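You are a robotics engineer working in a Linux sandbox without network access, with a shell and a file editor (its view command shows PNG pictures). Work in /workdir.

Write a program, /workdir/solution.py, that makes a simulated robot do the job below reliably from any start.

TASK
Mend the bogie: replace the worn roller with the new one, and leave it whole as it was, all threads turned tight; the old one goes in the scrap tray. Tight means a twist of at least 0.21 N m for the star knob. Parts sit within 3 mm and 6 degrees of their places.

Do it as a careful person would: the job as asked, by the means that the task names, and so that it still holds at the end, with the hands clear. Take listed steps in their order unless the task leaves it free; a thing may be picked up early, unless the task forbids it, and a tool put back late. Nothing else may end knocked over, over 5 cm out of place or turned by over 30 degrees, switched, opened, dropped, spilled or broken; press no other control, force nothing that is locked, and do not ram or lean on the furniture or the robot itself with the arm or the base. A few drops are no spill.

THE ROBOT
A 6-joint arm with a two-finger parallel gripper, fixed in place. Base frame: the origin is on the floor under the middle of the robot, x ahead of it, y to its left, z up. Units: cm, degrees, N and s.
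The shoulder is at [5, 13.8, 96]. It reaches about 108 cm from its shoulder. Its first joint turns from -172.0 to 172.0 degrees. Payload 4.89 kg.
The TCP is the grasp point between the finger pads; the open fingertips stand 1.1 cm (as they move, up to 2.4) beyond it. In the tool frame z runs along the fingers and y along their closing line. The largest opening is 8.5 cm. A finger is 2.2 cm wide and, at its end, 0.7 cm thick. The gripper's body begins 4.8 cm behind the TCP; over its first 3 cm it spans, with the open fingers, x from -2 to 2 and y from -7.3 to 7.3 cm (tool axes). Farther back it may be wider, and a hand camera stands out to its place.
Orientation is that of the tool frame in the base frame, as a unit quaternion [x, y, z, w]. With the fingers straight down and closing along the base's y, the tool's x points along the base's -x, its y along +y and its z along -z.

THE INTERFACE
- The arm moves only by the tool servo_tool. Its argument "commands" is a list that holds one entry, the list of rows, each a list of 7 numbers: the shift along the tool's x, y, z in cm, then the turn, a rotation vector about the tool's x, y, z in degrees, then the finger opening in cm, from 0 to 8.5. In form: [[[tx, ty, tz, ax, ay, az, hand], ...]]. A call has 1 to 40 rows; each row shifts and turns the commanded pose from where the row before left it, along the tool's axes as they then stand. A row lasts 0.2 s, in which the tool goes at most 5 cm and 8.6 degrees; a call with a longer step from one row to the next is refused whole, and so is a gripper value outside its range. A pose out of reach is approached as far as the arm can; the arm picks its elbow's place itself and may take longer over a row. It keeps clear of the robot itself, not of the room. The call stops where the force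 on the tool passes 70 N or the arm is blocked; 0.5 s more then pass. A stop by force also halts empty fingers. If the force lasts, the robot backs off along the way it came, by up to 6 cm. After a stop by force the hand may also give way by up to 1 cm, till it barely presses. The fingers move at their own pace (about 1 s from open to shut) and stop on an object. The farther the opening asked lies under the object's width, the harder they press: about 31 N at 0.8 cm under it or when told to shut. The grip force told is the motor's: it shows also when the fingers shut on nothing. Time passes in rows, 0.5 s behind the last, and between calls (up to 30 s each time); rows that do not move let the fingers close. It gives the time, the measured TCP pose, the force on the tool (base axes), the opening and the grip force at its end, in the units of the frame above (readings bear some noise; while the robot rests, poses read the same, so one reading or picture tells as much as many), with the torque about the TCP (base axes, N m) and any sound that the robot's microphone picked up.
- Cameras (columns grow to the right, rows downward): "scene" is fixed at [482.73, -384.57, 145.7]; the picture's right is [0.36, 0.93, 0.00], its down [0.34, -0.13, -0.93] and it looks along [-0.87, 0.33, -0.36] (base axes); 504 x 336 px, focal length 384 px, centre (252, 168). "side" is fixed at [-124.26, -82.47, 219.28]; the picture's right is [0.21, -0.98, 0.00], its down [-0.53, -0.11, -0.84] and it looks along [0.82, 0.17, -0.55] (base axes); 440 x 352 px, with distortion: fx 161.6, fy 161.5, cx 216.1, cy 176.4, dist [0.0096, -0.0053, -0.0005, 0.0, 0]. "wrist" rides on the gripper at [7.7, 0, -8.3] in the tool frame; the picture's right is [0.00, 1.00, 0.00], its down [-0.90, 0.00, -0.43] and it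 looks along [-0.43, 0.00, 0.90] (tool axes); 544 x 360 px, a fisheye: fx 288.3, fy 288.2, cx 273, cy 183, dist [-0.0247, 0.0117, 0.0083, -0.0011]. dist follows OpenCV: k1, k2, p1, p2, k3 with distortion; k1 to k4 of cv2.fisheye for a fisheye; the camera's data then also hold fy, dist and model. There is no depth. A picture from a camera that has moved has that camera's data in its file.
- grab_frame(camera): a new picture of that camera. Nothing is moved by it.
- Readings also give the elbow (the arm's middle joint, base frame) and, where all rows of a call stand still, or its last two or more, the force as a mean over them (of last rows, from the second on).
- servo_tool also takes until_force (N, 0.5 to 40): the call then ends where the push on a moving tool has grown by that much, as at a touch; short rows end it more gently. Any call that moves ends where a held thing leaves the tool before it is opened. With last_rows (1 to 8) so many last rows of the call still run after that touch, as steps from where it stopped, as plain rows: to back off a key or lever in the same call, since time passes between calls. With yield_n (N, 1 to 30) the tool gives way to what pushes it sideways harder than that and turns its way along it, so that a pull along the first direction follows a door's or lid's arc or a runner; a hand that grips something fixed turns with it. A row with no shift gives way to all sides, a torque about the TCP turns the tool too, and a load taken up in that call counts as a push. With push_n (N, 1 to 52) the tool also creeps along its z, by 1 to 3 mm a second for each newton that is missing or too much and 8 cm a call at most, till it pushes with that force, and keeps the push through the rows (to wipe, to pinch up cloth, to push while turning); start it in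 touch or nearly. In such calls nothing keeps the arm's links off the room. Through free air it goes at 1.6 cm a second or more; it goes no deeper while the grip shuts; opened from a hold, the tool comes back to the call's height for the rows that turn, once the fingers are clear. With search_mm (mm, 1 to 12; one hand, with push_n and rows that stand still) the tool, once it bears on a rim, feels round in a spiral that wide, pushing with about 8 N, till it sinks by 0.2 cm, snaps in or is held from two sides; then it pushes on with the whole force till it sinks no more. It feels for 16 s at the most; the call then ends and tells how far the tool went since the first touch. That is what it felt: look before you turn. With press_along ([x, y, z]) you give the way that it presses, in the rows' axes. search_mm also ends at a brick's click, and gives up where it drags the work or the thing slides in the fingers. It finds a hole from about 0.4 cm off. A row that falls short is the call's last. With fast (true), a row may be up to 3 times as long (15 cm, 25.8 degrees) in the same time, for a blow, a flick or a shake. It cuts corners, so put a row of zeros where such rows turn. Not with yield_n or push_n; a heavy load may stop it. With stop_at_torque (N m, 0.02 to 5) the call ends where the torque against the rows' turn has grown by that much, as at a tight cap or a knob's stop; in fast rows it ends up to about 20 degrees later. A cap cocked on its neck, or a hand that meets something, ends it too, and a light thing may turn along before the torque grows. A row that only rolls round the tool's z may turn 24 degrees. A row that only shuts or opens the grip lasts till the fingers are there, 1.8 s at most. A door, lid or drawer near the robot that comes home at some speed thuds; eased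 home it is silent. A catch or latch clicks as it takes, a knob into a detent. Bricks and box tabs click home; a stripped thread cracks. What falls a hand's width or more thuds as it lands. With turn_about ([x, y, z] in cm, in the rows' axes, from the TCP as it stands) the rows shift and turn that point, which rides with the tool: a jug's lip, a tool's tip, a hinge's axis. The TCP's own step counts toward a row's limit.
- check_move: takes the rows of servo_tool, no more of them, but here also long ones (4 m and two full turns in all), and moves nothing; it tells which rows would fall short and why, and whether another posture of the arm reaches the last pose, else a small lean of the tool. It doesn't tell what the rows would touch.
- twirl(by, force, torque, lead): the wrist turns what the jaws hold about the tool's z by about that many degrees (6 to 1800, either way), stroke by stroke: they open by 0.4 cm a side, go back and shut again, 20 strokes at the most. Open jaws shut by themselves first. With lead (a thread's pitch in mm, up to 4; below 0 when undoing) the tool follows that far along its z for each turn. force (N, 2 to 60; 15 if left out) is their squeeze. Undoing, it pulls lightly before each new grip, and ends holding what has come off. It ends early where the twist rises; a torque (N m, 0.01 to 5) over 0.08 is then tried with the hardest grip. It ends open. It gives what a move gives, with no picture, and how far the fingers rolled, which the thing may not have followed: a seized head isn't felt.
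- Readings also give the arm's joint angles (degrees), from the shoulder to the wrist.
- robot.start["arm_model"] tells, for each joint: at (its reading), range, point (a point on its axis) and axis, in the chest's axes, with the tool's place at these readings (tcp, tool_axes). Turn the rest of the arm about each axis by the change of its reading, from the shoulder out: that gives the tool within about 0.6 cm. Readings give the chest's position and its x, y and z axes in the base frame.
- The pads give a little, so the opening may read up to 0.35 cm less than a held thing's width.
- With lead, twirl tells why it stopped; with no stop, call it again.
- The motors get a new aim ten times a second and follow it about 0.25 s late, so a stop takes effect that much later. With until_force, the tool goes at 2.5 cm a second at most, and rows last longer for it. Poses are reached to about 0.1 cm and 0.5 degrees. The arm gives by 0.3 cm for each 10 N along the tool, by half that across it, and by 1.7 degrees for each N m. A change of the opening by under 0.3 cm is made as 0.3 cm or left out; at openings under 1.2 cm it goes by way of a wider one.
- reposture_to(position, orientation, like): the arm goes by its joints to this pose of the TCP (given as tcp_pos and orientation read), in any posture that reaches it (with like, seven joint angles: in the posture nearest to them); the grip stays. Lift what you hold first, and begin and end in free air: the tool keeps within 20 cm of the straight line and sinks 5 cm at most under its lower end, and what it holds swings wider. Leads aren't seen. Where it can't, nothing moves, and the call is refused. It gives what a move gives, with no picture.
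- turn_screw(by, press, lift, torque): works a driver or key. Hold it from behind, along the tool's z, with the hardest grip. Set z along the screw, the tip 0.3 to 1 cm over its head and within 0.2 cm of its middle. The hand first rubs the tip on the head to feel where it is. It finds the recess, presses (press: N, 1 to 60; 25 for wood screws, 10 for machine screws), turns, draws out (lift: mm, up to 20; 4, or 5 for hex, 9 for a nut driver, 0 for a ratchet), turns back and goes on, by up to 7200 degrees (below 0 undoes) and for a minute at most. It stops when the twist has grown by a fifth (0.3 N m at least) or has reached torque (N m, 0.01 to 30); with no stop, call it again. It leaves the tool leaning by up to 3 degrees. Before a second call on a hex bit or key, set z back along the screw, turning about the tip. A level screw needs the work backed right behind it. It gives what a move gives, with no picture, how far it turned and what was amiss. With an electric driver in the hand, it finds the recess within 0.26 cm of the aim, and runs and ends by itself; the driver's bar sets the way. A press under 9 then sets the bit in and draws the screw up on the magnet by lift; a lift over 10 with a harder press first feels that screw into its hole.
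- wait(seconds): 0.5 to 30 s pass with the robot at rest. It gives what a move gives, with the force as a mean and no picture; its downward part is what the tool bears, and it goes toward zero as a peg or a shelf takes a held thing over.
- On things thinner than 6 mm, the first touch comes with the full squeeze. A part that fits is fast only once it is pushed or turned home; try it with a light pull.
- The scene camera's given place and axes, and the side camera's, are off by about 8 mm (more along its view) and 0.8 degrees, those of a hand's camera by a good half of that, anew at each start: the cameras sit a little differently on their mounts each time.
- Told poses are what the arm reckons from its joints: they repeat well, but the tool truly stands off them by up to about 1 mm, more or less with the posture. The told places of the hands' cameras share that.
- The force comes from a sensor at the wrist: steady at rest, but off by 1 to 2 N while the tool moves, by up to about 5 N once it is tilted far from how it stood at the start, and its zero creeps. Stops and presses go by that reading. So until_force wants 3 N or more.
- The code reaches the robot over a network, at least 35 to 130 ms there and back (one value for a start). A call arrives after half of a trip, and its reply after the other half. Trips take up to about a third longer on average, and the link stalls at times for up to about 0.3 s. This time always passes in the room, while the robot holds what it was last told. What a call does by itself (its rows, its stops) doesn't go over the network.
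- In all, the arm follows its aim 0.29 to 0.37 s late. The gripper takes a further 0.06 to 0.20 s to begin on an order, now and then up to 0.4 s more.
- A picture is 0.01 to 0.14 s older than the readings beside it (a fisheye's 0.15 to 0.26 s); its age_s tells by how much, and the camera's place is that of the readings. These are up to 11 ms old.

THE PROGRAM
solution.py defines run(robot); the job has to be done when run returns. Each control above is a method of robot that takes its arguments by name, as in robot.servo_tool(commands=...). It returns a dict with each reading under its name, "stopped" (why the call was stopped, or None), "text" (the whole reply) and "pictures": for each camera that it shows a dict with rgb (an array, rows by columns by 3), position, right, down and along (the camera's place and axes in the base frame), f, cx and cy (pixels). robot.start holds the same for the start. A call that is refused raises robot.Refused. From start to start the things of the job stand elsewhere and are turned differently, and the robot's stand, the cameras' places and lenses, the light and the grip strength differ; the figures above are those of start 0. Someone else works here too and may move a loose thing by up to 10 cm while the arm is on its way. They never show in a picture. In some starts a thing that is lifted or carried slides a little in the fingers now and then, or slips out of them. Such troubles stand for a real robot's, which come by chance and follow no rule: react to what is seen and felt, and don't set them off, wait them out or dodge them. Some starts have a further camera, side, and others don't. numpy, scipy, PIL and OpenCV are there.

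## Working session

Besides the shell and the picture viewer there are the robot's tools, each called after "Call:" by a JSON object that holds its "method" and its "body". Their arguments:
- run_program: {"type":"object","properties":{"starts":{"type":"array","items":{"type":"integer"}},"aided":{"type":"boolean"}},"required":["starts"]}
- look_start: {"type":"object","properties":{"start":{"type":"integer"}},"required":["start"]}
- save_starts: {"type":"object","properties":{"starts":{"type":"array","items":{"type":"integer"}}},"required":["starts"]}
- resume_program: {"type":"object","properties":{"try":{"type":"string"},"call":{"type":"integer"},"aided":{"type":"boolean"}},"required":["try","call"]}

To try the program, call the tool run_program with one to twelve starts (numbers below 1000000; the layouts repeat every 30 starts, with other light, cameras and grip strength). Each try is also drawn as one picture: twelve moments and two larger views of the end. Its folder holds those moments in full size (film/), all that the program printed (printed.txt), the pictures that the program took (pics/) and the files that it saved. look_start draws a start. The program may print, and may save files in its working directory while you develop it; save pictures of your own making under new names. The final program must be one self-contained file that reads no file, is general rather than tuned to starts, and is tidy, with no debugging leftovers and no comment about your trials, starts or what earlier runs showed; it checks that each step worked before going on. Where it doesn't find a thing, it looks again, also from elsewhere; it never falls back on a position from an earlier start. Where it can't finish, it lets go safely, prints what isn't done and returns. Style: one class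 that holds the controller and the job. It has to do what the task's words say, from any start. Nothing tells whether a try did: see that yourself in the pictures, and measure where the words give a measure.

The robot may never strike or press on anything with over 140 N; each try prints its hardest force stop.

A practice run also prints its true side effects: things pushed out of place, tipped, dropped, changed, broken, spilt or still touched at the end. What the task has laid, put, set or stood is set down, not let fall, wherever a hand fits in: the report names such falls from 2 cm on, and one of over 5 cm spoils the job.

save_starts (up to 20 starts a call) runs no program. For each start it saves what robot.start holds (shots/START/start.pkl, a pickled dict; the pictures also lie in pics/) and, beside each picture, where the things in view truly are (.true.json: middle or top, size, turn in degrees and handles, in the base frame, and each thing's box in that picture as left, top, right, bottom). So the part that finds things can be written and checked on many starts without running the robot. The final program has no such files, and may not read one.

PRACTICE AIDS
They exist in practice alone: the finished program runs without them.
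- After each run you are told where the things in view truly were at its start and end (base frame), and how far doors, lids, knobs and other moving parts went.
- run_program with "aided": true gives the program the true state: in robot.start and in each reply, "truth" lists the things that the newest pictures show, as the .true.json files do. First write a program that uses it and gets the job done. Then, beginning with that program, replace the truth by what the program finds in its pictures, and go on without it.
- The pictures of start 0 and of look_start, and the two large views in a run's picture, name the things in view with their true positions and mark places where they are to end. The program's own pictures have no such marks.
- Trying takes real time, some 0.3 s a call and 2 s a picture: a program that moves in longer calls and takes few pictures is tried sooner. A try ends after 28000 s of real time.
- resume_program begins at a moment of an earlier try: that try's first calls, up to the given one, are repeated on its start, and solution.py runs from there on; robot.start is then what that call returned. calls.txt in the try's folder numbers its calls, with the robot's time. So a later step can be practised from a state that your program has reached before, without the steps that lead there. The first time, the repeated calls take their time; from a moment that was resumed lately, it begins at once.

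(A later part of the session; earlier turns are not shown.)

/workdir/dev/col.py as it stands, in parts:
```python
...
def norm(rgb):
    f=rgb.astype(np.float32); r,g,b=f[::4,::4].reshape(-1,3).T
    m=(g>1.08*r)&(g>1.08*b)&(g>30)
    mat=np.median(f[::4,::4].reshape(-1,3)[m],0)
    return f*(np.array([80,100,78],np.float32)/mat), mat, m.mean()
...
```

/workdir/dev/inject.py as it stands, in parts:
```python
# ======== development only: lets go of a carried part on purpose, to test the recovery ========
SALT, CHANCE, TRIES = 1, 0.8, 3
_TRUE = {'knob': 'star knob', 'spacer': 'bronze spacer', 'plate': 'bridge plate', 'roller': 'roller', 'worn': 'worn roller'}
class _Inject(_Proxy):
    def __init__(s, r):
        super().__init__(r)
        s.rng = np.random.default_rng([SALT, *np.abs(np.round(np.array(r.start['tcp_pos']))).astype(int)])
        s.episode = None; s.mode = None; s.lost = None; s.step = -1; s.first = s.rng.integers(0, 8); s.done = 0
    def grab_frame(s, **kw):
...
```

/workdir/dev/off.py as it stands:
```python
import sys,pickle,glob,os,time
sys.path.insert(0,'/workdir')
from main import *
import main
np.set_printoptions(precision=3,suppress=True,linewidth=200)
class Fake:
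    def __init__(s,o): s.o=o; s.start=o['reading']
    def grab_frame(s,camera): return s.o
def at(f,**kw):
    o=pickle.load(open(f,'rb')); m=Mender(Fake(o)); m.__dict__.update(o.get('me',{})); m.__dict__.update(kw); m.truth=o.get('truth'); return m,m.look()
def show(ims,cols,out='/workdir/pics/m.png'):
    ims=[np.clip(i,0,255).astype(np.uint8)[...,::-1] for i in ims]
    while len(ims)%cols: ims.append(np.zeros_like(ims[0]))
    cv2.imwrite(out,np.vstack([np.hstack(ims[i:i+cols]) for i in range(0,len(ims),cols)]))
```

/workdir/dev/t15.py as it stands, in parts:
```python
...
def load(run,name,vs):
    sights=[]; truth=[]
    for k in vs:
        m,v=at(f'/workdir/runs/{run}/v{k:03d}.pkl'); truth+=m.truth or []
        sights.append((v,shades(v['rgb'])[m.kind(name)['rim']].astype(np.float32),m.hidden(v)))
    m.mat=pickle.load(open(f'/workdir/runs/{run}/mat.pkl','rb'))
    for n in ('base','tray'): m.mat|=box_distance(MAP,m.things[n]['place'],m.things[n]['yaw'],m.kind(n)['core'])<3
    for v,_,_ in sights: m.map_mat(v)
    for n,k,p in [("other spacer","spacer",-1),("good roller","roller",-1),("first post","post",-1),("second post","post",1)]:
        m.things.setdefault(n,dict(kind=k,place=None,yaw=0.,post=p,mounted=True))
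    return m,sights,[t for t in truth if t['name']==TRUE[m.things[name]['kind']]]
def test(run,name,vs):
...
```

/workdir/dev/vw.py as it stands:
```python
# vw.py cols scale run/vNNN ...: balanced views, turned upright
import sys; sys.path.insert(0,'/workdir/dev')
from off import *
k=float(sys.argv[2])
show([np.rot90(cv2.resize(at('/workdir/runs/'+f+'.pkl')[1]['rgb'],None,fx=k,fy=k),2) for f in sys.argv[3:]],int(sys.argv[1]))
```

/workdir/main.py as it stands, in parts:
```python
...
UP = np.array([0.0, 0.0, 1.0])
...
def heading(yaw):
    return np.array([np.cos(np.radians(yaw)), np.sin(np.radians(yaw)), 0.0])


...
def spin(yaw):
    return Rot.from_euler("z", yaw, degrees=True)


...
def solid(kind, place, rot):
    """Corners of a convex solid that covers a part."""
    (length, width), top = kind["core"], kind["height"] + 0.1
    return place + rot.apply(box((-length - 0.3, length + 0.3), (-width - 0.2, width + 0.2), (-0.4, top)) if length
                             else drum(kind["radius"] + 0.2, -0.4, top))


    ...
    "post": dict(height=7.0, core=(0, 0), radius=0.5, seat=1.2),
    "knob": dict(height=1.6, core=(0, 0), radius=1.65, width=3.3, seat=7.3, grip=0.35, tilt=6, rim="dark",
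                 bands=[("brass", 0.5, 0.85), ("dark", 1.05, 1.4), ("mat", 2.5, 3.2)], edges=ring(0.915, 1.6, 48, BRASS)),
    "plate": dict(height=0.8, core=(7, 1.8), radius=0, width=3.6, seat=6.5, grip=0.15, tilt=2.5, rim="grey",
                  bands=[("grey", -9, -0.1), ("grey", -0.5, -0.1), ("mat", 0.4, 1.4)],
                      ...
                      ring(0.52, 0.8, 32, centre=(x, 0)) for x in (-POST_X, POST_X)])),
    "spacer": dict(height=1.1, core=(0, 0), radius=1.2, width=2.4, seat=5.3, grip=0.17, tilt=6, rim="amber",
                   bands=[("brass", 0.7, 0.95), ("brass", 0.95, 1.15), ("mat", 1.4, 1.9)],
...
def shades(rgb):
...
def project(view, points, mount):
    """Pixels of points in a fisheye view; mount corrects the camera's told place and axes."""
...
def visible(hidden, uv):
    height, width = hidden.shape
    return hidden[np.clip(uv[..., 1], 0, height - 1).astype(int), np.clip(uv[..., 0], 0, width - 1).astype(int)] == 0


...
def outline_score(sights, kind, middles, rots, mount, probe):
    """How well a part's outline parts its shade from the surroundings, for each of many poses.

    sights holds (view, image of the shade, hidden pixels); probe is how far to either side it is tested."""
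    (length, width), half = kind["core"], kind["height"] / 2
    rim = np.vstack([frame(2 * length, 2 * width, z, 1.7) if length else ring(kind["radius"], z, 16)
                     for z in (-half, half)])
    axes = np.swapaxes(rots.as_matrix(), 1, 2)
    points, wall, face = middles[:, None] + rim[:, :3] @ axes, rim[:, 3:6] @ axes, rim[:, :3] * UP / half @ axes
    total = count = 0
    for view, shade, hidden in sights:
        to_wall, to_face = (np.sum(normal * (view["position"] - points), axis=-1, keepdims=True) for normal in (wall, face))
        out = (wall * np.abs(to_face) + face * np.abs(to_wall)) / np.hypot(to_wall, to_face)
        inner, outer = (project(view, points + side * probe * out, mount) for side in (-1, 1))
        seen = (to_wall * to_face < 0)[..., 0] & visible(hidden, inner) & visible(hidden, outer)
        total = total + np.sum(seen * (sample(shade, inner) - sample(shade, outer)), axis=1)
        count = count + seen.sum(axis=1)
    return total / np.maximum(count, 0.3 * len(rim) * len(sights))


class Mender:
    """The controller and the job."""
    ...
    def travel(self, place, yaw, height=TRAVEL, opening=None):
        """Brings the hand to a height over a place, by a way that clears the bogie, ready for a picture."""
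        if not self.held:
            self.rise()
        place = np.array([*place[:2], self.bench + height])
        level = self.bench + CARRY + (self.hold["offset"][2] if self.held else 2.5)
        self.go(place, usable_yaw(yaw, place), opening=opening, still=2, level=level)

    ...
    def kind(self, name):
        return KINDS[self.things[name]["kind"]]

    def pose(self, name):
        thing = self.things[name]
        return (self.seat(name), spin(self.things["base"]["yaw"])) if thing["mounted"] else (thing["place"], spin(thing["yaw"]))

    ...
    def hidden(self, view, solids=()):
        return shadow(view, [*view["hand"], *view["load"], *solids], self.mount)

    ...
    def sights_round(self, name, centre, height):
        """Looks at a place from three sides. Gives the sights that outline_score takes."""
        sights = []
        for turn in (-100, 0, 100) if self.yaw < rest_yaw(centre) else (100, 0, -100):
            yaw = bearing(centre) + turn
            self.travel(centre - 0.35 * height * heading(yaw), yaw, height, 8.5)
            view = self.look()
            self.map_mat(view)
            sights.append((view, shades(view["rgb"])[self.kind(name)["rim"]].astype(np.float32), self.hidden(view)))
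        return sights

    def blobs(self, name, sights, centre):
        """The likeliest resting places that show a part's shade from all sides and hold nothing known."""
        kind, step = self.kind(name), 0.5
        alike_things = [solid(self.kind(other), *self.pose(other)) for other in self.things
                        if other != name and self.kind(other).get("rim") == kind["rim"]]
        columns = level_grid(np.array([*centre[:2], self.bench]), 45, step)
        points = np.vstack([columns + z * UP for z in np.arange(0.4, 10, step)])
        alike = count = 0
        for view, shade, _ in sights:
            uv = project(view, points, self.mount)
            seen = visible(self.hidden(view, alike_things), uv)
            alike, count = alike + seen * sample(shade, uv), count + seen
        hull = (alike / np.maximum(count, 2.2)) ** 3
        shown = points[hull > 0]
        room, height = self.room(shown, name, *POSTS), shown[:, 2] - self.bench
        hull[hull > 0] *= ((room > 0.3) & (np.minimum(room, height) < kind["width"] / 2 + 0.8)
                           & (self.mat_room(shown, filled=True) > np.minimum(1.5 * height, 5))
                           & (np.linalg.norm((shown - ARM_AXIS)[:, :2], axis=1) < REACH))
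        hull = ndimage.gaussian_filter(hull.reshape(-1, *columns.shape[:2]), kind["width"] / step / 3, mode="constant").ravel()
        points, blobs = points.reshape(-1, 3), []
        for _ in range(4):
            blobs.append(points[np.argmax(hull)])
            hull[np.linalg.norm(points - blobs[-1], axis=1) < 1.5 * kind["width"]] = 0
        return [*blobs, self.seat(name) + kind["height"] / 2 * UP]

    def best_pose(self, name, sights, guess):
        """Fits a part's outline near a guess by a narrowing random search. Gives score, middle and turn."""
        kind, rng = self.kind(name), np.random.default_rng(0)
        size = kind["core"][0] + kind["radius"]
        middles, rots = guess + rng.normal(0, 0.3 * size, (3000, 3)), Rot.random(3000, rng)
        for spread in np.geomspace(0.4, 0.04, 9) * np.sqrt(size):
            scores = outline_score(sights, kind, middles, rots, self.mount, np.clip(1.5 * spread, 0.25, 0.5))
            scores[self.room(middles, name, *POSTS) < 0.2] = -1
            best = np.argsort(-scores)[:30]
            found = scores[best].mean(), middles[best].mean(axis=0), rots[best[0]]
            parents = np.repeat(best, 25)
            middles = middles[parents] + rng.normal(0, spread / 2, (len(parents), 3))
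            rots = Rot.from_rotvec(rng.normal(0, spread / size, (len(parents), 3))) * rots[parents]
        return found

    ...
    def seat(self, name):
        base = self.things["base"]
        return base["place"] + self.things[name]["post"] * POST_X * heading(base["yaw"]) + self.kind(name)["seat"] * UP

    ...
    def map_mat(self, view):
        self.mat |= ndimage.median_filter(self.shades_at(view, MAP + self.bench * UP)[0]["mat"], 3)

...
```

```bash
cd /workdir; cp main.py dev/main_v4.py; python3 - <<'E'
import re
s=open('main.py').read()
s=s.replace('''            sights.append((view, shades(view["rgb"])[self.kind(name)["rim"]].astype(np.float32), self.hidden(view)))
        return sights
''','''            sights.append(self.outline_sight(name, view))
        return sights

    def outline_sight(self, name, view):
        """A view with the image of a part's shade, and the pixels where a known thing could be taken for it."""
        shade = self.kind(name)["shades"][0]
        alike = [solid(self.kind(other), *self.pose(other)) for other in self.things
                 if other != name and shade in self.kind(other).get("shades", ())]
        return view, cv2.GaussianBlur(shades(view["rgb"])[shade].astype(np.float32), (0, 0), 0.8), self.hidden(view, alike)
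''')
s=s.replace('''        alike_things = [solid(self.kind(other), *self.pose(other)) for other in self.things
                        if other != name and self.kind(other).get("rim") == kind["rim"]]
''','')
s=s.replace('''        for view, shade, _ in sights:
            uv = project(view, points, self.mount)
            seen = visible(self.hidden(view, alike_things), uv)
''','''        for view, shade, hidden in sights:
            uv = project(view, points, self.mount)
            seen = visible(hidden, uv)
''')
s=s.replace('rim="dark"','shades=("dark", "amber")').replace('rim="grey"','shades=("grey", "dark")').replace('tilt=6, rim="amber"','tilt=6, shades=("amber",)').replace('rim="amber"','shades=("amber", "dark")')
s=s.replace('''        for spread in np.geomspace(0.4, 0.04, 9) * np.sqrt(size):
            scores = outline_score(sights, kind, middles, rots, self.mount, np.clip(1.5 * spread, 0.25, 0.5))
''','''        for spread in np.geomspace(0.4, 0.025, 12) * np.sqrt(size):
            scores = outline_score(sights, kind, middles, rots, self.mount, np.clip(1.5 * spread, 0.12, 0.5))
''')
s=s.replace("return [*blobs, self.seat(name) + kind[\"height\"] / 2 * UP]","return blobs")
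open('main.py','w').write(s)
s=open('dev/t15.py').read()
s=s.replace('''        sights.append((v,shades(v['rgb'])[m.kind(name)['rim']].astype(np.float32),m.hidden(v)))
''','''        sights.append(v)
''').replace("    for v,_,_ in sights: m.map_mat(v)","    for v in sights: m.map_mat(v)").replace("    return m,sights,[","    return m,[m.outline_sight(name,v) for v in sights],[")
open('dev/t15.py','w').write(s)
E
cd dev; python3 t15.py
```

```text
018_start84 spacer 23 0.72 e[0.1, 0.0, 0.2] t82/90 | 0.30 X | 0.29 X | 0.28 X 2s
018_start86 spacer 26 0.64 e[0.1, -0.0, 0.2] t21/180 | 0.21 X | 0.19 X | 0.16 X 2s
018_start89 second knob 17 0.31 X | 0.29 X | 0.24 e[0.5, 0.5, -1.0] t84/0 | 0.15 X 2s
018_start87 second knob 17 0.39 e[-0.4, 0.6, -0.8] t86/0 | 0.37 X | 0.32 X | 0.28 X 2s
018_start87 worn roller 52 0.70 e[0.1, -0.0, -0.0] t2/0 | 0.31 X | 0.31 X | 0.29 X 2s
018_start88 new roller 32 0.17 X | 0.17 X | 0.12 X | 0.11 X 2s
018_start83 spacer 23 0.32 X | 0.30 X | 0.29 X | 0.25 X 2s
018_start87 spacer 39 0.36 X | 0.29 X | 0.28 X | 0.26 X 2s
018_start89 plate 33 0.71 e[0.1, -0.2, 1.0] t7/180 y-0 | 0.70 e[0.1, -0.2, 1.0] t7/180 y-0 | 0.48 X | 0.36 X 3s
018_start68 spacer 24 0.78 e[0.0, -0.0, 0.4] t42/0 | 0.33 X | 0.27 X | 0.25 X 2s
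018_start82 worn roller 25 0.79 e[-0.0, 0.0, 0.1] t4/0 | 0.25 X | 0.24 X | 0.22 X 2s
```

```bash
cd /workdir; python3 - <<'E'
s=open('main.py').read()
s=s.replace("self.travel(centre - 0.35 * height * heading(yaw), yaw, height, 8.5)","self.travel(centre - 0.4 * height * heading(yaw), yaw, height, 8.5)")
open('main.py','w').write(s)
s=open('dev/inject.py').read()
s=s.replace("SALT, CHANCE, TRIES = 1, 0.8, 3","SALT, CHANCE, TRIES = 2, 0.8, 4").replace("s.rng.integers(0, 8)","s.rng.integers(0, 5)")
open('dev/inject.py','w').write(s)
E
cat > dev/collect.py <<'E'


# ======== development only: gathers search data, and goes on from the true place ========
_part_with = Mender.part_with
def part_with(self):
    name = self.held; _part_with(self)
    if self.robot.lost == name and not self.things[name]['mounted']: self.things[name]['astray'] = True
Mender.part_with = part_with
def _truth(self, name, ks):
    others = [self.pose(o)[0] + self.kind(o)['height'] / 2 * UP for o in self.things if o != name and self.things[o]['kind'] == self.things[name]['kind']]
    for k in ks:
        for t in _pk.load(open('v%03d.pkl' % k, 'rb'))['truth']:
            if t['name'] == _TRUE[self.things[name]['kind']] and all(np.linalg.norm(o - t['centre']) > 1 for o in others): return t
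def _round(self, name, centre, height):
    sights = self.sights_round(name, centre, height); k = self.robot.k
    t = _truth(self, name, (k - 2, k - 1, k))
    _pk.dump(dict(name=name, centre=centre, height=height, k=k, mat=self.mat, truth=t), open('s%03d.pkl' % k, 'wb'))
    return sights, t
def search(self, name):
    last = self.things[name]['place']
    for centre, height in [(last, 18), (last, 34), (62 * heading(45), 34), (62 * heading(105), 34)]:
        sights, t = _round(self, name, centre, height)
        if t: break
    else: raise SystemExit
    c = np.array(t['centre'])
    if height > 18 or np.linalg.norm((c - centre)[:2]) > 5: sights, _ = _round(self, name, c, 18)
    if np.linalg.norm((c - self.seat(name))[:2]) < 0.4 and min(t['tilt'], 180 - t['tilt']) < 8:
        _print('   on post'); return c, spin(t['yaw'])
    score, middle, rot = self.best_pose(name, sights, c)
    _print('   s%d %.2f e%s t%.0f/%d z%.1f' % (self.robot.k, score, np.round(middle - c, 1).tolist(), np.degrees(np.arccos(abs(rot.apply(UP)[2]))), t['tilt'], c[2] - self.bench))
    if np.linalg.norm(middle - c) > 0.6: return c, spin(t['yaw']) if min(t['tilt'], 180 - t['tilt']) < 20 else rot
    return middle, rot
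Mender.search = search
for _n in ('rescue', 'drag', 'roll_over'):
    def _mk(n, fn):
        def wrapped(self, *a): _print('   ' + n, self.robot.n); return fn(self, *a)
        return wrapped
    setattr(Mender, _n, _mk(_n, getattr(Mender, _n)))
_p0 = _print
def _print(*a):
    if not (a and str(a[0]).startswith(('   lies', 'INJECT')) ) and 'turned with' not in str(a[0]) and 'slipped' not in str(a[0]): _p0(*a)
    elif str(a[0]).startswith('INJECT'): _p0('I', *a[1:4])
E
cat main.py devtail.py dev/inject.py dev/collect.py > solution.py; python3 -c "import ast;ast.parse(open('solution.py').read())"; python3 -m pyflakes main.py 2>/dev/null
```

```text
(no output)
```

Call:
{"method": "run_program", "body": {"starts": [90,91], "aided": true}}

```text
start 90: the program ran to its end; ended at 711 s after 370 calls; force stops 0; side effects: gu knob1 on the floor; picture: runs/021_start90/film.png
truly, at the start (base frame, cm): bogie base middle [36.3, 66.5, 78.1], turned 22.0 degrees; roller middle [32.0, 64.8, 77.8], turned 22.0 degrees; roller middle [14.7, 64.9, 75.5], turned 76.0 degrees; bridge plate middle [36.3, 66.5, 80.9], turned 22.0 degrees; star knob middle [32.0, 64.8, 82.1], turned 22.0 degrees; star knob middle [40.6, 68.2, 82.1], turned 22.0 degrees; worn roller middle [40.6, 68.2, 77.8], turned 22.0 degrees; scrap top [65.0, 72.2, 74.4], turned 3.0 degrees
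truly, at the end (base frame, cm): bogie base middle [36.3, 66.5, 78.1], turned 22.0 degrees; roller middle [32.1, 64.8, 77.8], turned 22.0 degrees; roller middle [40.6, 68.2, 77.8], turned -132.0 degrees; bridge plate middle [36.3, 66.5, 80.9], turned 22.0 degrees; star knob middle [41.3, 53.4, 74.8], turned 139.0 degrees; star knob middle [194.8, -75.4, 1.6], turned -31.0 degrees; scrap top [65.0, 72.2, 74.4], turned 3.0 degrees; leaflet middle [37.4, 99.3, 87.3], turned -16.0 degrees; scrap tray middle [65.0, 72.2, 75.6], turned 3.0 degrees
I 75 second knob any
   s18 0.45 e[-0.0, 0.0, 0.5] t31/0 z0.8
   rescue 85
   s22 0.45 e[-0.1, 0.1, 0.2] t33/0 z0.8
   rescue 103
   s26 0.50 e[0.0, -0.1, 0.4] t33/0 z0.8
   rescue 121
   s30 0.46 e[0.0, -0.0, 0.4] t34/0 z0.8
   rescue 139
second knob: it can't be laid flat
I 174 plate near
   on post
I 205 spacer any
   on post
I 260 spacer near
spacer: the fingers did not close on it
   s69 0.69 e[-0.1, -0.0, 0.3] t4/0 z0.5
I 299 plate near
plate: the fingers did not close on it
   s82 0.58 e[-0.1, -0.0, 0.3] t1/180 z0.4
   drag 323
plate: the fingers met something on the way down
   s86 0.69 e[-0.1, -0.1, 0.3] t5/180 z0.4
I 354 second knob near
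second knob: the fingers did not close on it
Stopped: the rows must be a list of 1 to 40 entries
Not done: screw on the second knob; screw on the first knob.
sim 711.0 real 973

start 91: the program ran to its end; ended at 682 s after 336 calls; force stops 0; side effects: none; picture: runs/021_start91/film.png
truly, at the start (base frame, cm): bogie base middle [26.2, 65.7, 78.1], turned 1.0 degrees; bronze spacer middle [21.6, 65.6, 79.8], turned 1.0 degrees; roller middle [21.6, 65.6, 77.8], turned 1.0 degrees; bronze spacer middle [30.8, 65.8, 79.8], turned 1.0 degrees; roller middle [18.0, 55.2, 75.5], turned 91.0 degrees; bridge plate middle [26.2, 65.7, 80.9], turned 1.0 degrees; star knob middle [21.6, 65.6, 82.1], turned 1.0 degrees; star knob middle [30.8, 65.8, 82.1], turned 1.0 degrees; worn roller middle [30.8, 65.8, 77.8], turned 1.0 degrees; scrap top [65.0, 62.2, 74.4], turned 3.0 degrees
truly, at the end (base frame, cm): bogie base middle [26.2, 65.7, 78.1], turned 1.0 degrees; bronze spacer middle [21.6, 65.5, 79.8], turned 1.0 degrees; roller middle [21.6, 65.6, 77.8], turned 1.0 degrees; bronze spacer middle [30.8, 65.8, 79.8], turned 65.0 degrees; roller middle [30.8, 65.8, 77.8], turned -36.0 degrees; bridge plate middle [29.5, 57.3, 74.4], turned 11.0 degrees; star knob middle [27.1, 51.6, 74.8], turned 118.0 degrees; star knob middle [35.4, 51.6, 74.8], turned 114.0 degrees; worn roller middle [64.8, 61.9, 75.9], turned -90.0 degrees; leaflet middle [33.9, 87.2, 87.3], turned 0.0 degrees; scrap tray middle [65.0, 62.2, 75.6], turned 3.0 degrees
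I 112 worn roller hover
   on post
new roller: the fingers did not close on it
   s36 0.63 e[0.1, -0.0, 0.1] t10/0 z1.4
I 160 new roller near
new roller: the fingers met something on the way down
   s42 0.66 e[0.1, -0.0, 0.1] t11/0 z2.6
   rescue 173
   s46 0.64 e[0.1, -0.1, 0.1] t10/0 z1.4
I 211 spacer near
spacer: the fingers did not close on it
   s59 0.69 e[0.0, -0.1, 0.1] t22/90 z2.3
   rescue 231
   s63 0.74 e[0.1, -0.0, 0.2] t87/90 z1.1
   rescue 249
   roll_over 256
   s67 0.70 e[0.1, 0.0, 0.3] t5/0 z0.4
I 292 plate any
plate: the fingers did not close on it
   s80 0.39 e[-0.0, -0.2, 0.4] t24/13 z1.0
   rescue 312
plate: the fingers did not close on it
   s84 0.55 e[0.1, -0.0, 0.4] t2/0 z0.3
   drag 330
plate: the fingers met something on the way down
gave up
sim 681.7 real 934
```

```bash
cd /workdir; cat lg.sh; ./lg.sh runs/021_start90 250 275 230; echo; ./lg.sh runs/021_start90 345 372 230
```

```text
#!/bin/bash
# lg.sh dir from to [width]
awk -v a=$2 -v b=$3 '/^[0-9]+ /{n=$1} n>=a&&n<=b' runs/$1/log.txt | sed "s/stopped in row \([0-9]*\): the force on the tool changed.*/TOUCH r\1/; s/stopped in row \([0-9]*\): the torque grew.*/TORQ r\1/; s/; the commanded.*//; s/'until_force'/uf/; s/, /,/g" | cut -c1-${4:-200}
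awk: fatal: cannot open file `runs/runs/021_start90/log.txt' for reading: No such file or directory
awk: fatal: cannot open file `runs/runs/021_start90/log.txt' for reading: No such file or directory
```

```bash
cd /workdir; ./lg.sh 021_start90 257 270 200; echo; ./lg.sh 021_start90 350 372 200
```

```text
257 t 525.3 grip<close_on<put_on  p [33.38,50.44,76.56] tilt [-0.1,-0.0] j6 -154.0 F [0.1,-0.4,0.7] Tz 0.0 gap 2.31 gf 31.8  
258 PIC v062 look<note_hold<close_on<put_on
      truth bronze spacer [32.0,64.8,75.7] y22 t0; bronze spacer [32.0,64.8,79.8] y22 t0; roller [32.0,64.8,77.8] y22 t0; bronze spacer [33.4,50.5,74.6] y7 t0; star knob [41.3,53.4,74.8] y139 t0
      fit note_hold at [33.39,50.416,74.007] moved [-0.0,0.026,0.0] turn [0.0,0.0,0.0] share 0.92
      hold [0.005,0.027,2.553] seen [-0.106,0.026,1.597]
259 t 527.5 go<travel<hover<line_up  p [40.5,68.21,86.46] tilt [-0.2,-0.3] j6 -148.9 F [-0.3,-0.2,-0.4] Tz 0.02 gap 3.04 gf 0.0  
260 t 528.8 go<travel<hover<line_up  p [40.48,68.2,86.44] tilt [0.3,-0.3] j6 -148.8 F [-0.2,0.4,-0.6] Tz -0.01 gap 1.32 gf 0.2  
INJECT spacer near
PRINT spacer: it slipped out of the fingers
261 t 530.1 grip<let_go  p [40.49,68.2,86.44] tilt [0.3,-0.3] j6 -148.8 F [-0.3,0.0,-0.6] Tz -0.01 gap 2.83 gf 0.1  
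262 t 530.9 go<rise<let_go  p [40.44,68.17,89.02] tilt [-0.2,0.3] j6 -149.0 F [0.6,-0.5,-0.6] Tz 0.0 gap 2.83 gf 0.0  
263 t 532.6 go<hover<lift_off<put_on  p [40.63,68.16,87.04] tilt [-0.2,-0.2] j6 -149.0 F [-0.2,-0.3,0.3] Tz 0.0 gap 4.12 gf 0.1  
264 PIC v063 look<hover<lift_off<put_on
      truth bogie base [36.3,66.5,78.1] y22 t0; roller [40.6,68.2,77.8] y-130 t0
LIES spacer [-4.6,0.1,5.8] t0 y0 [0.9,-10.1,0.5] t0 y-18
      fit track_base at [36.255,66.429,74.007] moved [-0.007,0.001,0.0] turn [0.0,0.0,-0.06] share 1.00
265 t 535.8 feel<reach_for<lift_off<put_on {uf: 5} p [40.52,68.15,81.69] tilt [-0.2,-0.2] j6 -148.9 F [-0.1,0.1,-0.1] Tz 0.01 gap 4.12 gf 0.0  
266 t 537.1 grip<close_on<lift_off<put_on  p [40.52,68.15,81.68] tilt [-0.2,-0.2] j6 -148.9 F [0.0,0.1,-0.5] Tz 0.01 gap 1.32 gf 0.1  
PRINT spacer: the fingers did not close on it
267 t 538.3 grip<let_go  p [40.52,68.15,81.68] tilt [-0.2,-0.2] j6 -148.9 F [-0.2,0.0,-0.2] Tz 0.01 gap 2.83 gf 0.0  
268 t 539.4 go<rise<let_go  p [40.48,68.11,89.07] tilt [0.3,0.3] j6 -148.9 F [1.2,-0.2,-0.6] Tz -0.01 gap 2.83 gf 0.1  
269 t 541.9 go<travel<sights_round<_round  p [47.25,65.68,91.97] tilt [-0.1,-0.3] j6 -111.3 F [-0.3,0.2,-0.6] Tz 0.01 gap 8.48 gf 0.0  
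270 PIC v064 look<sights_round<_round<search
      truth bogie base [36.3,66.5,78.1] y22 t0; bronze spacer [32.0,64.8,79.8] y22 t0; roller [32.0,64.8,77.8] y22 t0; bronze spacer [40.9,57.4,74.5] y3 t0; roller [40.6,68.2,77.8] y-130 t0; star knob

350 t 681.7 feel<reach_for<reach_for_loose<screw_on {uf: 5} p [49.18,56.34,76.5] tilt [0.1,-0.1] j6 20.3 F [0.0,0.2,-0.3] Tz 0.01 gap 4.96 gf 0.1  
351 t 683.2 grip<close_on<screw_on  p [49.18,56.34,76.52] tilt [0.1,-0.1] j6 20.3 F [-0.1,0.2,0.2] Tz 0.01 gap 3.28 gf 31.4  
352 PIC v092 look<note_hold<close_on<screw_on
      truth bronze spacer [40.6,68.2,75.7] y22 t0; bronze spacer [40.6,68.2,79.8] y108 t0; roller [40.6,68.2,77.8] y-132 t0; star knob [41.3,53.4,74.8] y139 t0; star knob [49.2,56.3,74.8] y-128 t1
      fit note_hold at [49.189,56.328,74.007] moved [0.004,-0.015,0.0] turn [0.0,0.0,0.0] share 0.96
      hold [0.0,-0.009,2.513] seen [-0.181,-0.02,1.132]
353 t 686.2 go<travel<hover<line_up  p [40.53,68.12,86.45] tilt [0.0,-0.1] j6 -149.2 F [0.6,-1.2,-0.5] Tz 0.02 gap 3.93 gf 0.0  
354 t 687.5 go<travel<hover<line_up  p [40.53,68.12,86.46] tilt [0.1,-0.1] j6 -149.2 F [0.3,-1.0,-0.2] Tz 0.02 gap 2.25 gf 0.0  
INJECT second knob near
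PRINT second knob: it slipped out of the fingers
355 t 688.6 grip<let_go  p [40.53,68.12,86.46] tilt [0.1,-0.1] j6 -149.2 F [0.3,-0.8,-0.1] Tz 0.02 gap 3.72 gf 0.1  
356 t 689.4 go<rise<let_go  p [40.55,68.12,88.96] tilt [-0.2,0.1] j6 -149.3 F [-0.1,-0.5,-0.5] Tz 0.0 gap 3.72 gf 0.0  
357 t 691.3 go<hover<unscrew<screw_on  p [40.53,68.16,88.07] tilt [0.2,-0.1] j6 -148.7 F [-0.3,-0.2,-0.5] Tz 0.02 gap 5.04 gf 0.1  
358 PIC v093 look<hover<unscrew<screw_on
      truth bogie base [36.3,66.5,78.1] y22 t0; roller [40.6,68.2,77.8] y-132 t0; bridge plate [36.3,66.5,80.9] y22 t180
LIES second knob [-0.2,-14.0,0.8] t0 y117 [74.6,-165.1,-72.4] t90 y-52
      fit track_base at [36.253,66.416,74.007] moved [-0.044,-0.008,0.0] turn [0.0,0.0,-0.04] share 1.00
359 t 694.9 go<reach_for<unscrew<screw_on  p [40.58,68.16,87.96] tilt [-0.2,0.0] j6 165.0 F [-0.4,0.4,-1.0] Tz 0.02 gap 5.04 gf 0.0  
360 t 697.6 feel<reach_for<unscrew<screw_on {uf: 5} p [40.46,68.16,83.98] tilt [-0.1,0.1] j6 164.9 F [0.2,-0.5,-0.5] Tz 0.01 gap 5.04 gf 0.1  
361 t 701.7 twist<unscrew<screw_on  p [40.53,68.17,84.12] tilt [-0.2,-0.1] j6 -165.1 F [0.3,-0.4,-0.4] Tz 0.0 gap 2.31 gf 0.1  
PRINT second knob: the fingers did not close on it
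362 t 703.0 grip<let_go  p [40.53,68.16,84.1] tilt [-0.2,-0.1] j6 -165.1 F [0.2,-0.4,-0.1] Tz 0.01 gap 3.84 gf 0.0  
363 t 703.9 go<rise<let_go  p [40.5,68.1,89.02] tilt [0.3,0.3] j6 -165.0 F [0.4,0.3,-0.5] Tz 0.01 gap 3.84 gf 0.1  
364 t 706.5 go<travel<sights_round<_round  p [47.31,65.6,92.01] tilt [-0.3,-0.3] j6 -111.4 F [-0.4,-0.3,-0.8] Tz 0.01 gap 8.53 gf 0.0  
365 PIC v094 look<sights_round<_round<search
      truth bogie base [36.3,66.5,78.1] y22 t0; roller [32.1,64.8,77.8] y22 t0; roller [40.6,68.2,77.8] y-132 t0; bridge plate [36.3,66.5,80.9] y22 t180; star knob [41.3,53.4,74.8] y139 t0
366 t 708.8 go<travel<sights_round<_round  p [36.77,61.95,91.97] tilt [-0.1,0.1] j6 -6.8 F [0.6,-0.3,-0.2] Tz 0.0 gap 8.53 gf 0.1  
367 PIC v095 look<sights_round<_round<search
      truth bogie base [36.3,66.5,78.1] y22 t0; roller [32.1,64.8,77.8] y22 t0; roller [40.6,68.2,77.8] y-132 t0; bridge plate [36.3,66.5,80.9] y22 t180; star knob [41.3,53.4,74.8] y139 t0
368 t 711.0 go<travel<sights_round<_round  p [35.17,72.84,92.0] tilt [0.1,0.1] j6 99.3 F [0.0,-0.7,-0.7] Tz 0.01 gap 8.53 gf 0.0  
369 PIC v096 look<sights_round<_round<search
      truth bogie base [36.3,66.5,78.1] y22 t0; roller [32.1,64.8,77.8] y22 t0; roller [40.6,68.2,77.8] y-132 t0; bridge plate [36.3,66.5,80.9] y22 t180
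PRINT Stopped: the rows must be a list of 1 to 40 entries
PRINT Not done: screw on the second knob; screw on the first knob.
```

```bash
cd /workdir; ./lg.sh 021_start91 134 146 190; echo; ./lg.sh 021_start91 162 178 190 | grep -v "truth\|PIC"
```

```text
134 t 301.5 go<travel<find<scrap  p [61.9,59.03,101.03] tilt [-0.1,-0.0] j6 -6.5 F [-0.1,-0.4,-0.2] Tz -0.02 gap 7.13 gf 0.1  
135 PIC v029 look<find<scrap
      truth worn roller [64.8,61.9,75.9] y-90 t0; scrap tray [65.0,62.2,75.6] y3 t0
      spot tray 0.95 [65.209,62.234,74.107] 5
      spot worn roller 0.94 [64.84,61.838,74.107] 0
      fit sight at [64.98,61.915,74.107] moved [0.078,-0.14,0.0] turn [0.0,0.0,0.0] share 1.00
136 t 305.8 go<travel<locate<put_on  p [18.03,55.24,88.93] tilt [0.2,0.1] j6 20.0 F [0.2,-0.5,0.3] Tz 0.0 gap 7.13 gf 0.1  
137 PIC v030 look<locate<put_on
      truth bogie base [26.2,65.7,78.1] y1 t0; bronze spacer [21.6,65.5,79.8] y1 t0; roller [21.6,65.5,77.8] y1 t0; bronze spacer [6.2,64.6,74.5] y21 t0; roller [18.0,55.2,75.5] y91 t0; star
      spot new roller 0.98 [18.0,55.1,74.107] 0
      fit sight at [18.054,55.216,74.107] moved [0.054,0.116,0.0] turn [0.0,0.0,0.0] share 1.00
138 t 312.2 feel<reach_for<reach_for_loose<put_on {uf: 5} p [18.07,55.25,76.69] tilt [0.1,-0.1] j6 20.0 F [-0.4,0.0,0.9] Tz 0.01 gap 7.13 gf 0.1  
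139 t 313.7 grip<close_on<put_on  p [18.08,55.25,76.69] tilt [0.1,-0.1] j6 20.0 F [-0.7,0.0,1.0] Tz 0.02 gap 4.44 gf 0.0  
PRINT new roller: the fingers did not close on it
140 t 315.1 grip<let_go  p [18.07,55.25,76.69] tilt [0.1,-0.1] j6 20.0 F [-0.5,0.1,0.6] Tz 0.02 gap 5.91 gf 0.1  
141 t 316.5 go<rise<let_go  p [18.06,55.23,89.06] tilt [0.2,0.2] j6 20.0 F [-0.1,0.1,0.3] Tz -0.02 gap 5.91 gf 0.0  
142 t 319.2 go<travel<sights_round<_round  p [11.69,58.66,92.13] tilt [0.0,0.1] j6 99.6 F [0.0,-0.7,0.2] Tz -0.01 gap 8.51 gf 0.0  
143 PIC v031 look<sights_round<_round<search
      truth bronze spacer [21.6,65.5,79.8] y1 t0; roller [21.6,65.5,77.8] y1 t0; bronze spacer [6.2,64.6,74.5] y21 t0; roller [19.0,46.4,75.5] y91 t0
144 t 321.6 go<travel<sights_round<_round  p [15.87,48.38,92.11] tilt [-0.3,-0.4] j6 -9.4 F [-0.2,-0.1,0.3] Tz -0.01 gap 8.51 gf 0.1  
145 PIC v032 look<sights_round<_round<search
      truth roller [19.0,46.4,75.5] y91 t0; star knob [27.1,51.6,74.8] y118 t0
146 t 324.1 go<travel<sights_round<_round  p [25.22,54.12,92.19] tilt [0.1,0.2] j6 -114.8 F [-0.4,-0.6,0.1] Tz 0.01 gap 8.51 gf 0.2  

162 t 350.4 go<rise<let_go  p [30.76,65.78,89.09] tilt [0.1,0.1] j6 -123.2 F [-0.3,-0.3,0.1] Tz -0.01 gap 5.96 gf 0.1  
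163 t 352.4 go<hover<lift_off<put_on  p [30.77,65.79,87.19] tilt [0.0,-0.3] j6 -122.9 F [-0.4,0.0,0.6] Tz 0.01 gap 7.25 gf 0.1  
LIES new roller [-4.6,-0.0,3.7] t0 y0 [2.3,-3.5,2.6] t0 y-94
      fit track_base at [26.25,65.636,74.107] moved [0.018,-0.01,0.0] turn [0.0,0.0,-0.01] share 0.90
165 t 356.9 feel<reach_for<lift_off<put_on {uf: 5} p [30.91,65.75,79.74] tilt [0.0,-0.5] j6 -122.9 F [-0.3,-0.3,1.8] Tz 0.01 gap 7.29 gf 0.3 TOUCH r18
PRINT new roller: the fingers met something on the way down
166 t 358.3 grip<let_go  p [30.91,65.75,79.75] tilt [0.0,-0.3] j6 -122.9 F [-0.2,-0.4,0.2] Tz 0.01 gap 8.51 gf 0.1  
167 t 359.5 go<rise<let_go  p [30.87,65.64,89.09] tilt [0.1,0.1] j6 -123.0 F [-0.3,-0.5,0.6] Tz -0.01 gap 8.51 gf 0.0  
168 t 361.2 go<travel<sights_round<_round  p [37.82,64.04,92.09] tilt [-0.4,0.2] j6 -112.5 F [-0.9,-0.5,0.2] Tz 0.0 gap 8.51 gf 0.1  
170 t 363.6 go<travel<sights_round<_round  p [27.84,59.4,92.07] tilt [0.2,-0.3] j6 -7.1 F [0.1,0.2,0.6] Tz 0.0 gap 8.51 gf 0.2  
172 t 366.1 go<travel<sights_round<_round  p [24.97,70.0,92.11] tilt [0.3,0.1] j6 99.4 F [-0.1,-0.6,0.2] Tz 0.0 gap 8.51 gf 0.1  
      pose new roller guess [28.6,62.2,76.7] 0.66 [28.65,62.18,76.82] tilt 11
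174 t 368.9 go<travel<over_free_place<rescue  p [15.76,53.34,89.16] tilt [-0.4,-0.0] j6 100.2 F [-0.5,-0.1,0.6] Tz 0.0 gap 8.51 gf 0.0  
176 t 371.3 go<travel<rescue<retrieve  p [28.71,62.15,89.14] tilt [0.2,-0.1] j6 138.1 F [-0.2,-0.1,0.2] Tz 0.0 gap 8.51 gf 0.2  
177 t 372.9 go<reach_for<reach_for_loose<rescue  p [28.62,62.19,89.13] tilt [0.2,-0.1] j6 138.1 F [-0.4,-0.3,0.3] Tz 0.0 gap 7.52 gf 0.0  
178 t 378.6 feel<reach_for<reach_for_loose<rescue {uf: 5} p [28.69,62.21,77.68] tilt [0.2,0.0] j6 138.1 F [-0.2,-0.2,0.8] Tz 0.01 gap 7.52 gf 0.1  
```

```bash
cd /workdir; ./lg.sh 021_start91 303 336 190 | grep -v "PIC\|sights_round" | sed 's/truth.*\(bridge plate[^;]*\).*/\1/' | grep -v truth; python3 dev/vw.py 3 1 021_start91/v078 021_start91/v079 021_start91/v080 021_start91/v082 021_start91/v083 021_start91/v084
```

```text
      pose plate guess [27.0,59.8,75.1] 0.39 [26.99,59.62,75.48] tilt 24
313 t 629.6 go<travel<over_free_place<rescue  p [10.82,53.28,89.06] tilt [-0.3,0.2] j6 104.3 F [-0.7,-0.3,0.3] Tz 0.02 gap 8.51 gf 0.1  
315 t 632.0 go<travel<rescue<retrieve  p [27.05,59.62,89.22] tilt [0.2,0.1] j6 46.0 F [-1.0,-0.8,0.2] Tz -0.01 gap 8.51 gf 0.1  
316 t 634.1 go<reach_for<reach_for_loose<rescue  p [26.9,59.66,89.24] tilt [0.1,-0.2] j6 46.2 F [-0.9,-0.7,0.4] Tz 0.0 gap 5.31 gf 0.0  
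317 t 640.0 feel<reach_for<reach_for_loose<rescue {uf: 5} p [27.0,59.62,77.44] tilt [0.0,-0.5] j6 46.1 F [-0.7,-0.5,0.6] Tz 0.01 gap 5.31 gf 0.0  
318 t 641.6 grip<rescue<retrieve<put_on  p [27.0,59.62,77.43] tilt [0.0,-0.5] j6 46.1 F [-0.8,-0.3,0.5] Tz 0.01 gap 2.05 gf 0.0  
PRINT plate: the fingers did not close on it
319 t 643.0 grip<let_go  p [27.04,59.6,77.52] tilt [0.1,-0.2] j6 46.1 F [-0.7,-1.6,2.7] Tz 0.01 gap 3.52 gf 0.0  
320 t 644.4 go<rise<let_go  p [27.0,59.47,88.96] tilt [-0.0,0.1] j6 45.9 F [-1.0,-0.1,0.2] Tz -0.02 gap 3.52 gf 0.0  
      pose plate guess [27.1,58.7,74.4] 0.55 [27.18,58.66,74.76] tilt 2
327 t 656.2 go<travel<locate<retrieve  p [27.19,58.62,89.11] tilt [0.1,-0.2] j6 45.9 F [-0.1,-0.5,0.5] Tz 0.0 gap 5.31 gf 0.0  
      spot plate 0.94 [27.181,58.411,74.107] 10
      fit sight at [27.219,58.651,74.107] moved [0.079,0.23,0.0] turn [0.0,0.0,0.86] share 0.99
329 t 658.3 go<reach_for<reach_for_loose<put_on  p [27.21,58.72,89.12] tilt [-0.3,-0.0] j6 46.2 F [-0.4,-0.8,0.9] Tz 0.0 gap 5.63 gf 0.0  
330 t 664.4 feel<reach_for<reach_for_loose<put_on {uf: 5} p [27.2,58.65,77.25] tilt [-0.4,0.1] j6 46.0 F [-0.6,0.1,1.5] Tz 0.01 gap 5.45 gf 0.7 TOUCH r27
331 t 665.9 go<rise<travel<drag  p [27.15,58.64,89.02] tilt [0.3,0.0] j6 46.3 F [-0.8,-0.7,0.4] Tz 0.0 gap 5.41 gf 0.0  
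332 t 669.1 go<travel<drag<reach_for_loose  p [27.67,58.44,89.08] tilt [-0.1,-0.2] j6 -92.9 F [-0.7,-0.5,0.5] Tz 0.01 gap 1.52 gf 0.1  
333 t 675.0 feel<drag<reach_for_loose<put_on {uf: 5} p [27.66,58.41,77.26] tilt [-0.0,-0.1] j6 -92.8 F [-0.5,-0.7,1.8] Tz 0.01 gap 1.52 gf 0.1 TOUCH r25
334 t 678.5 drag<reach_for_loose<put_on {'push_n': 7} p [30.07,57.02,77.24] tilt [-0.2,0.2] j6 -95.6 F [-4.2,1.2,7.2] Tz 0.0 gap 1.52 gf 0.0  
PRINT plate: the fingers met something on the way down
335 t 680.3 grip<let_go  p [30.07,57.01,77.24] tilt [-0.2,0.2] j6 -95.6 F [-0.9,-0.8,0.5] Tz 0.0 gap 3.04 gf 0.1  
336 t 681.7 go<rise<let_go  p [30.22,56.89,88.83] tilt [-0.1,-0.2] j6 -95.7 F [-0.5,-0.6,0.5] Tz -0.01 gap 3.04 gf 0.0  
```

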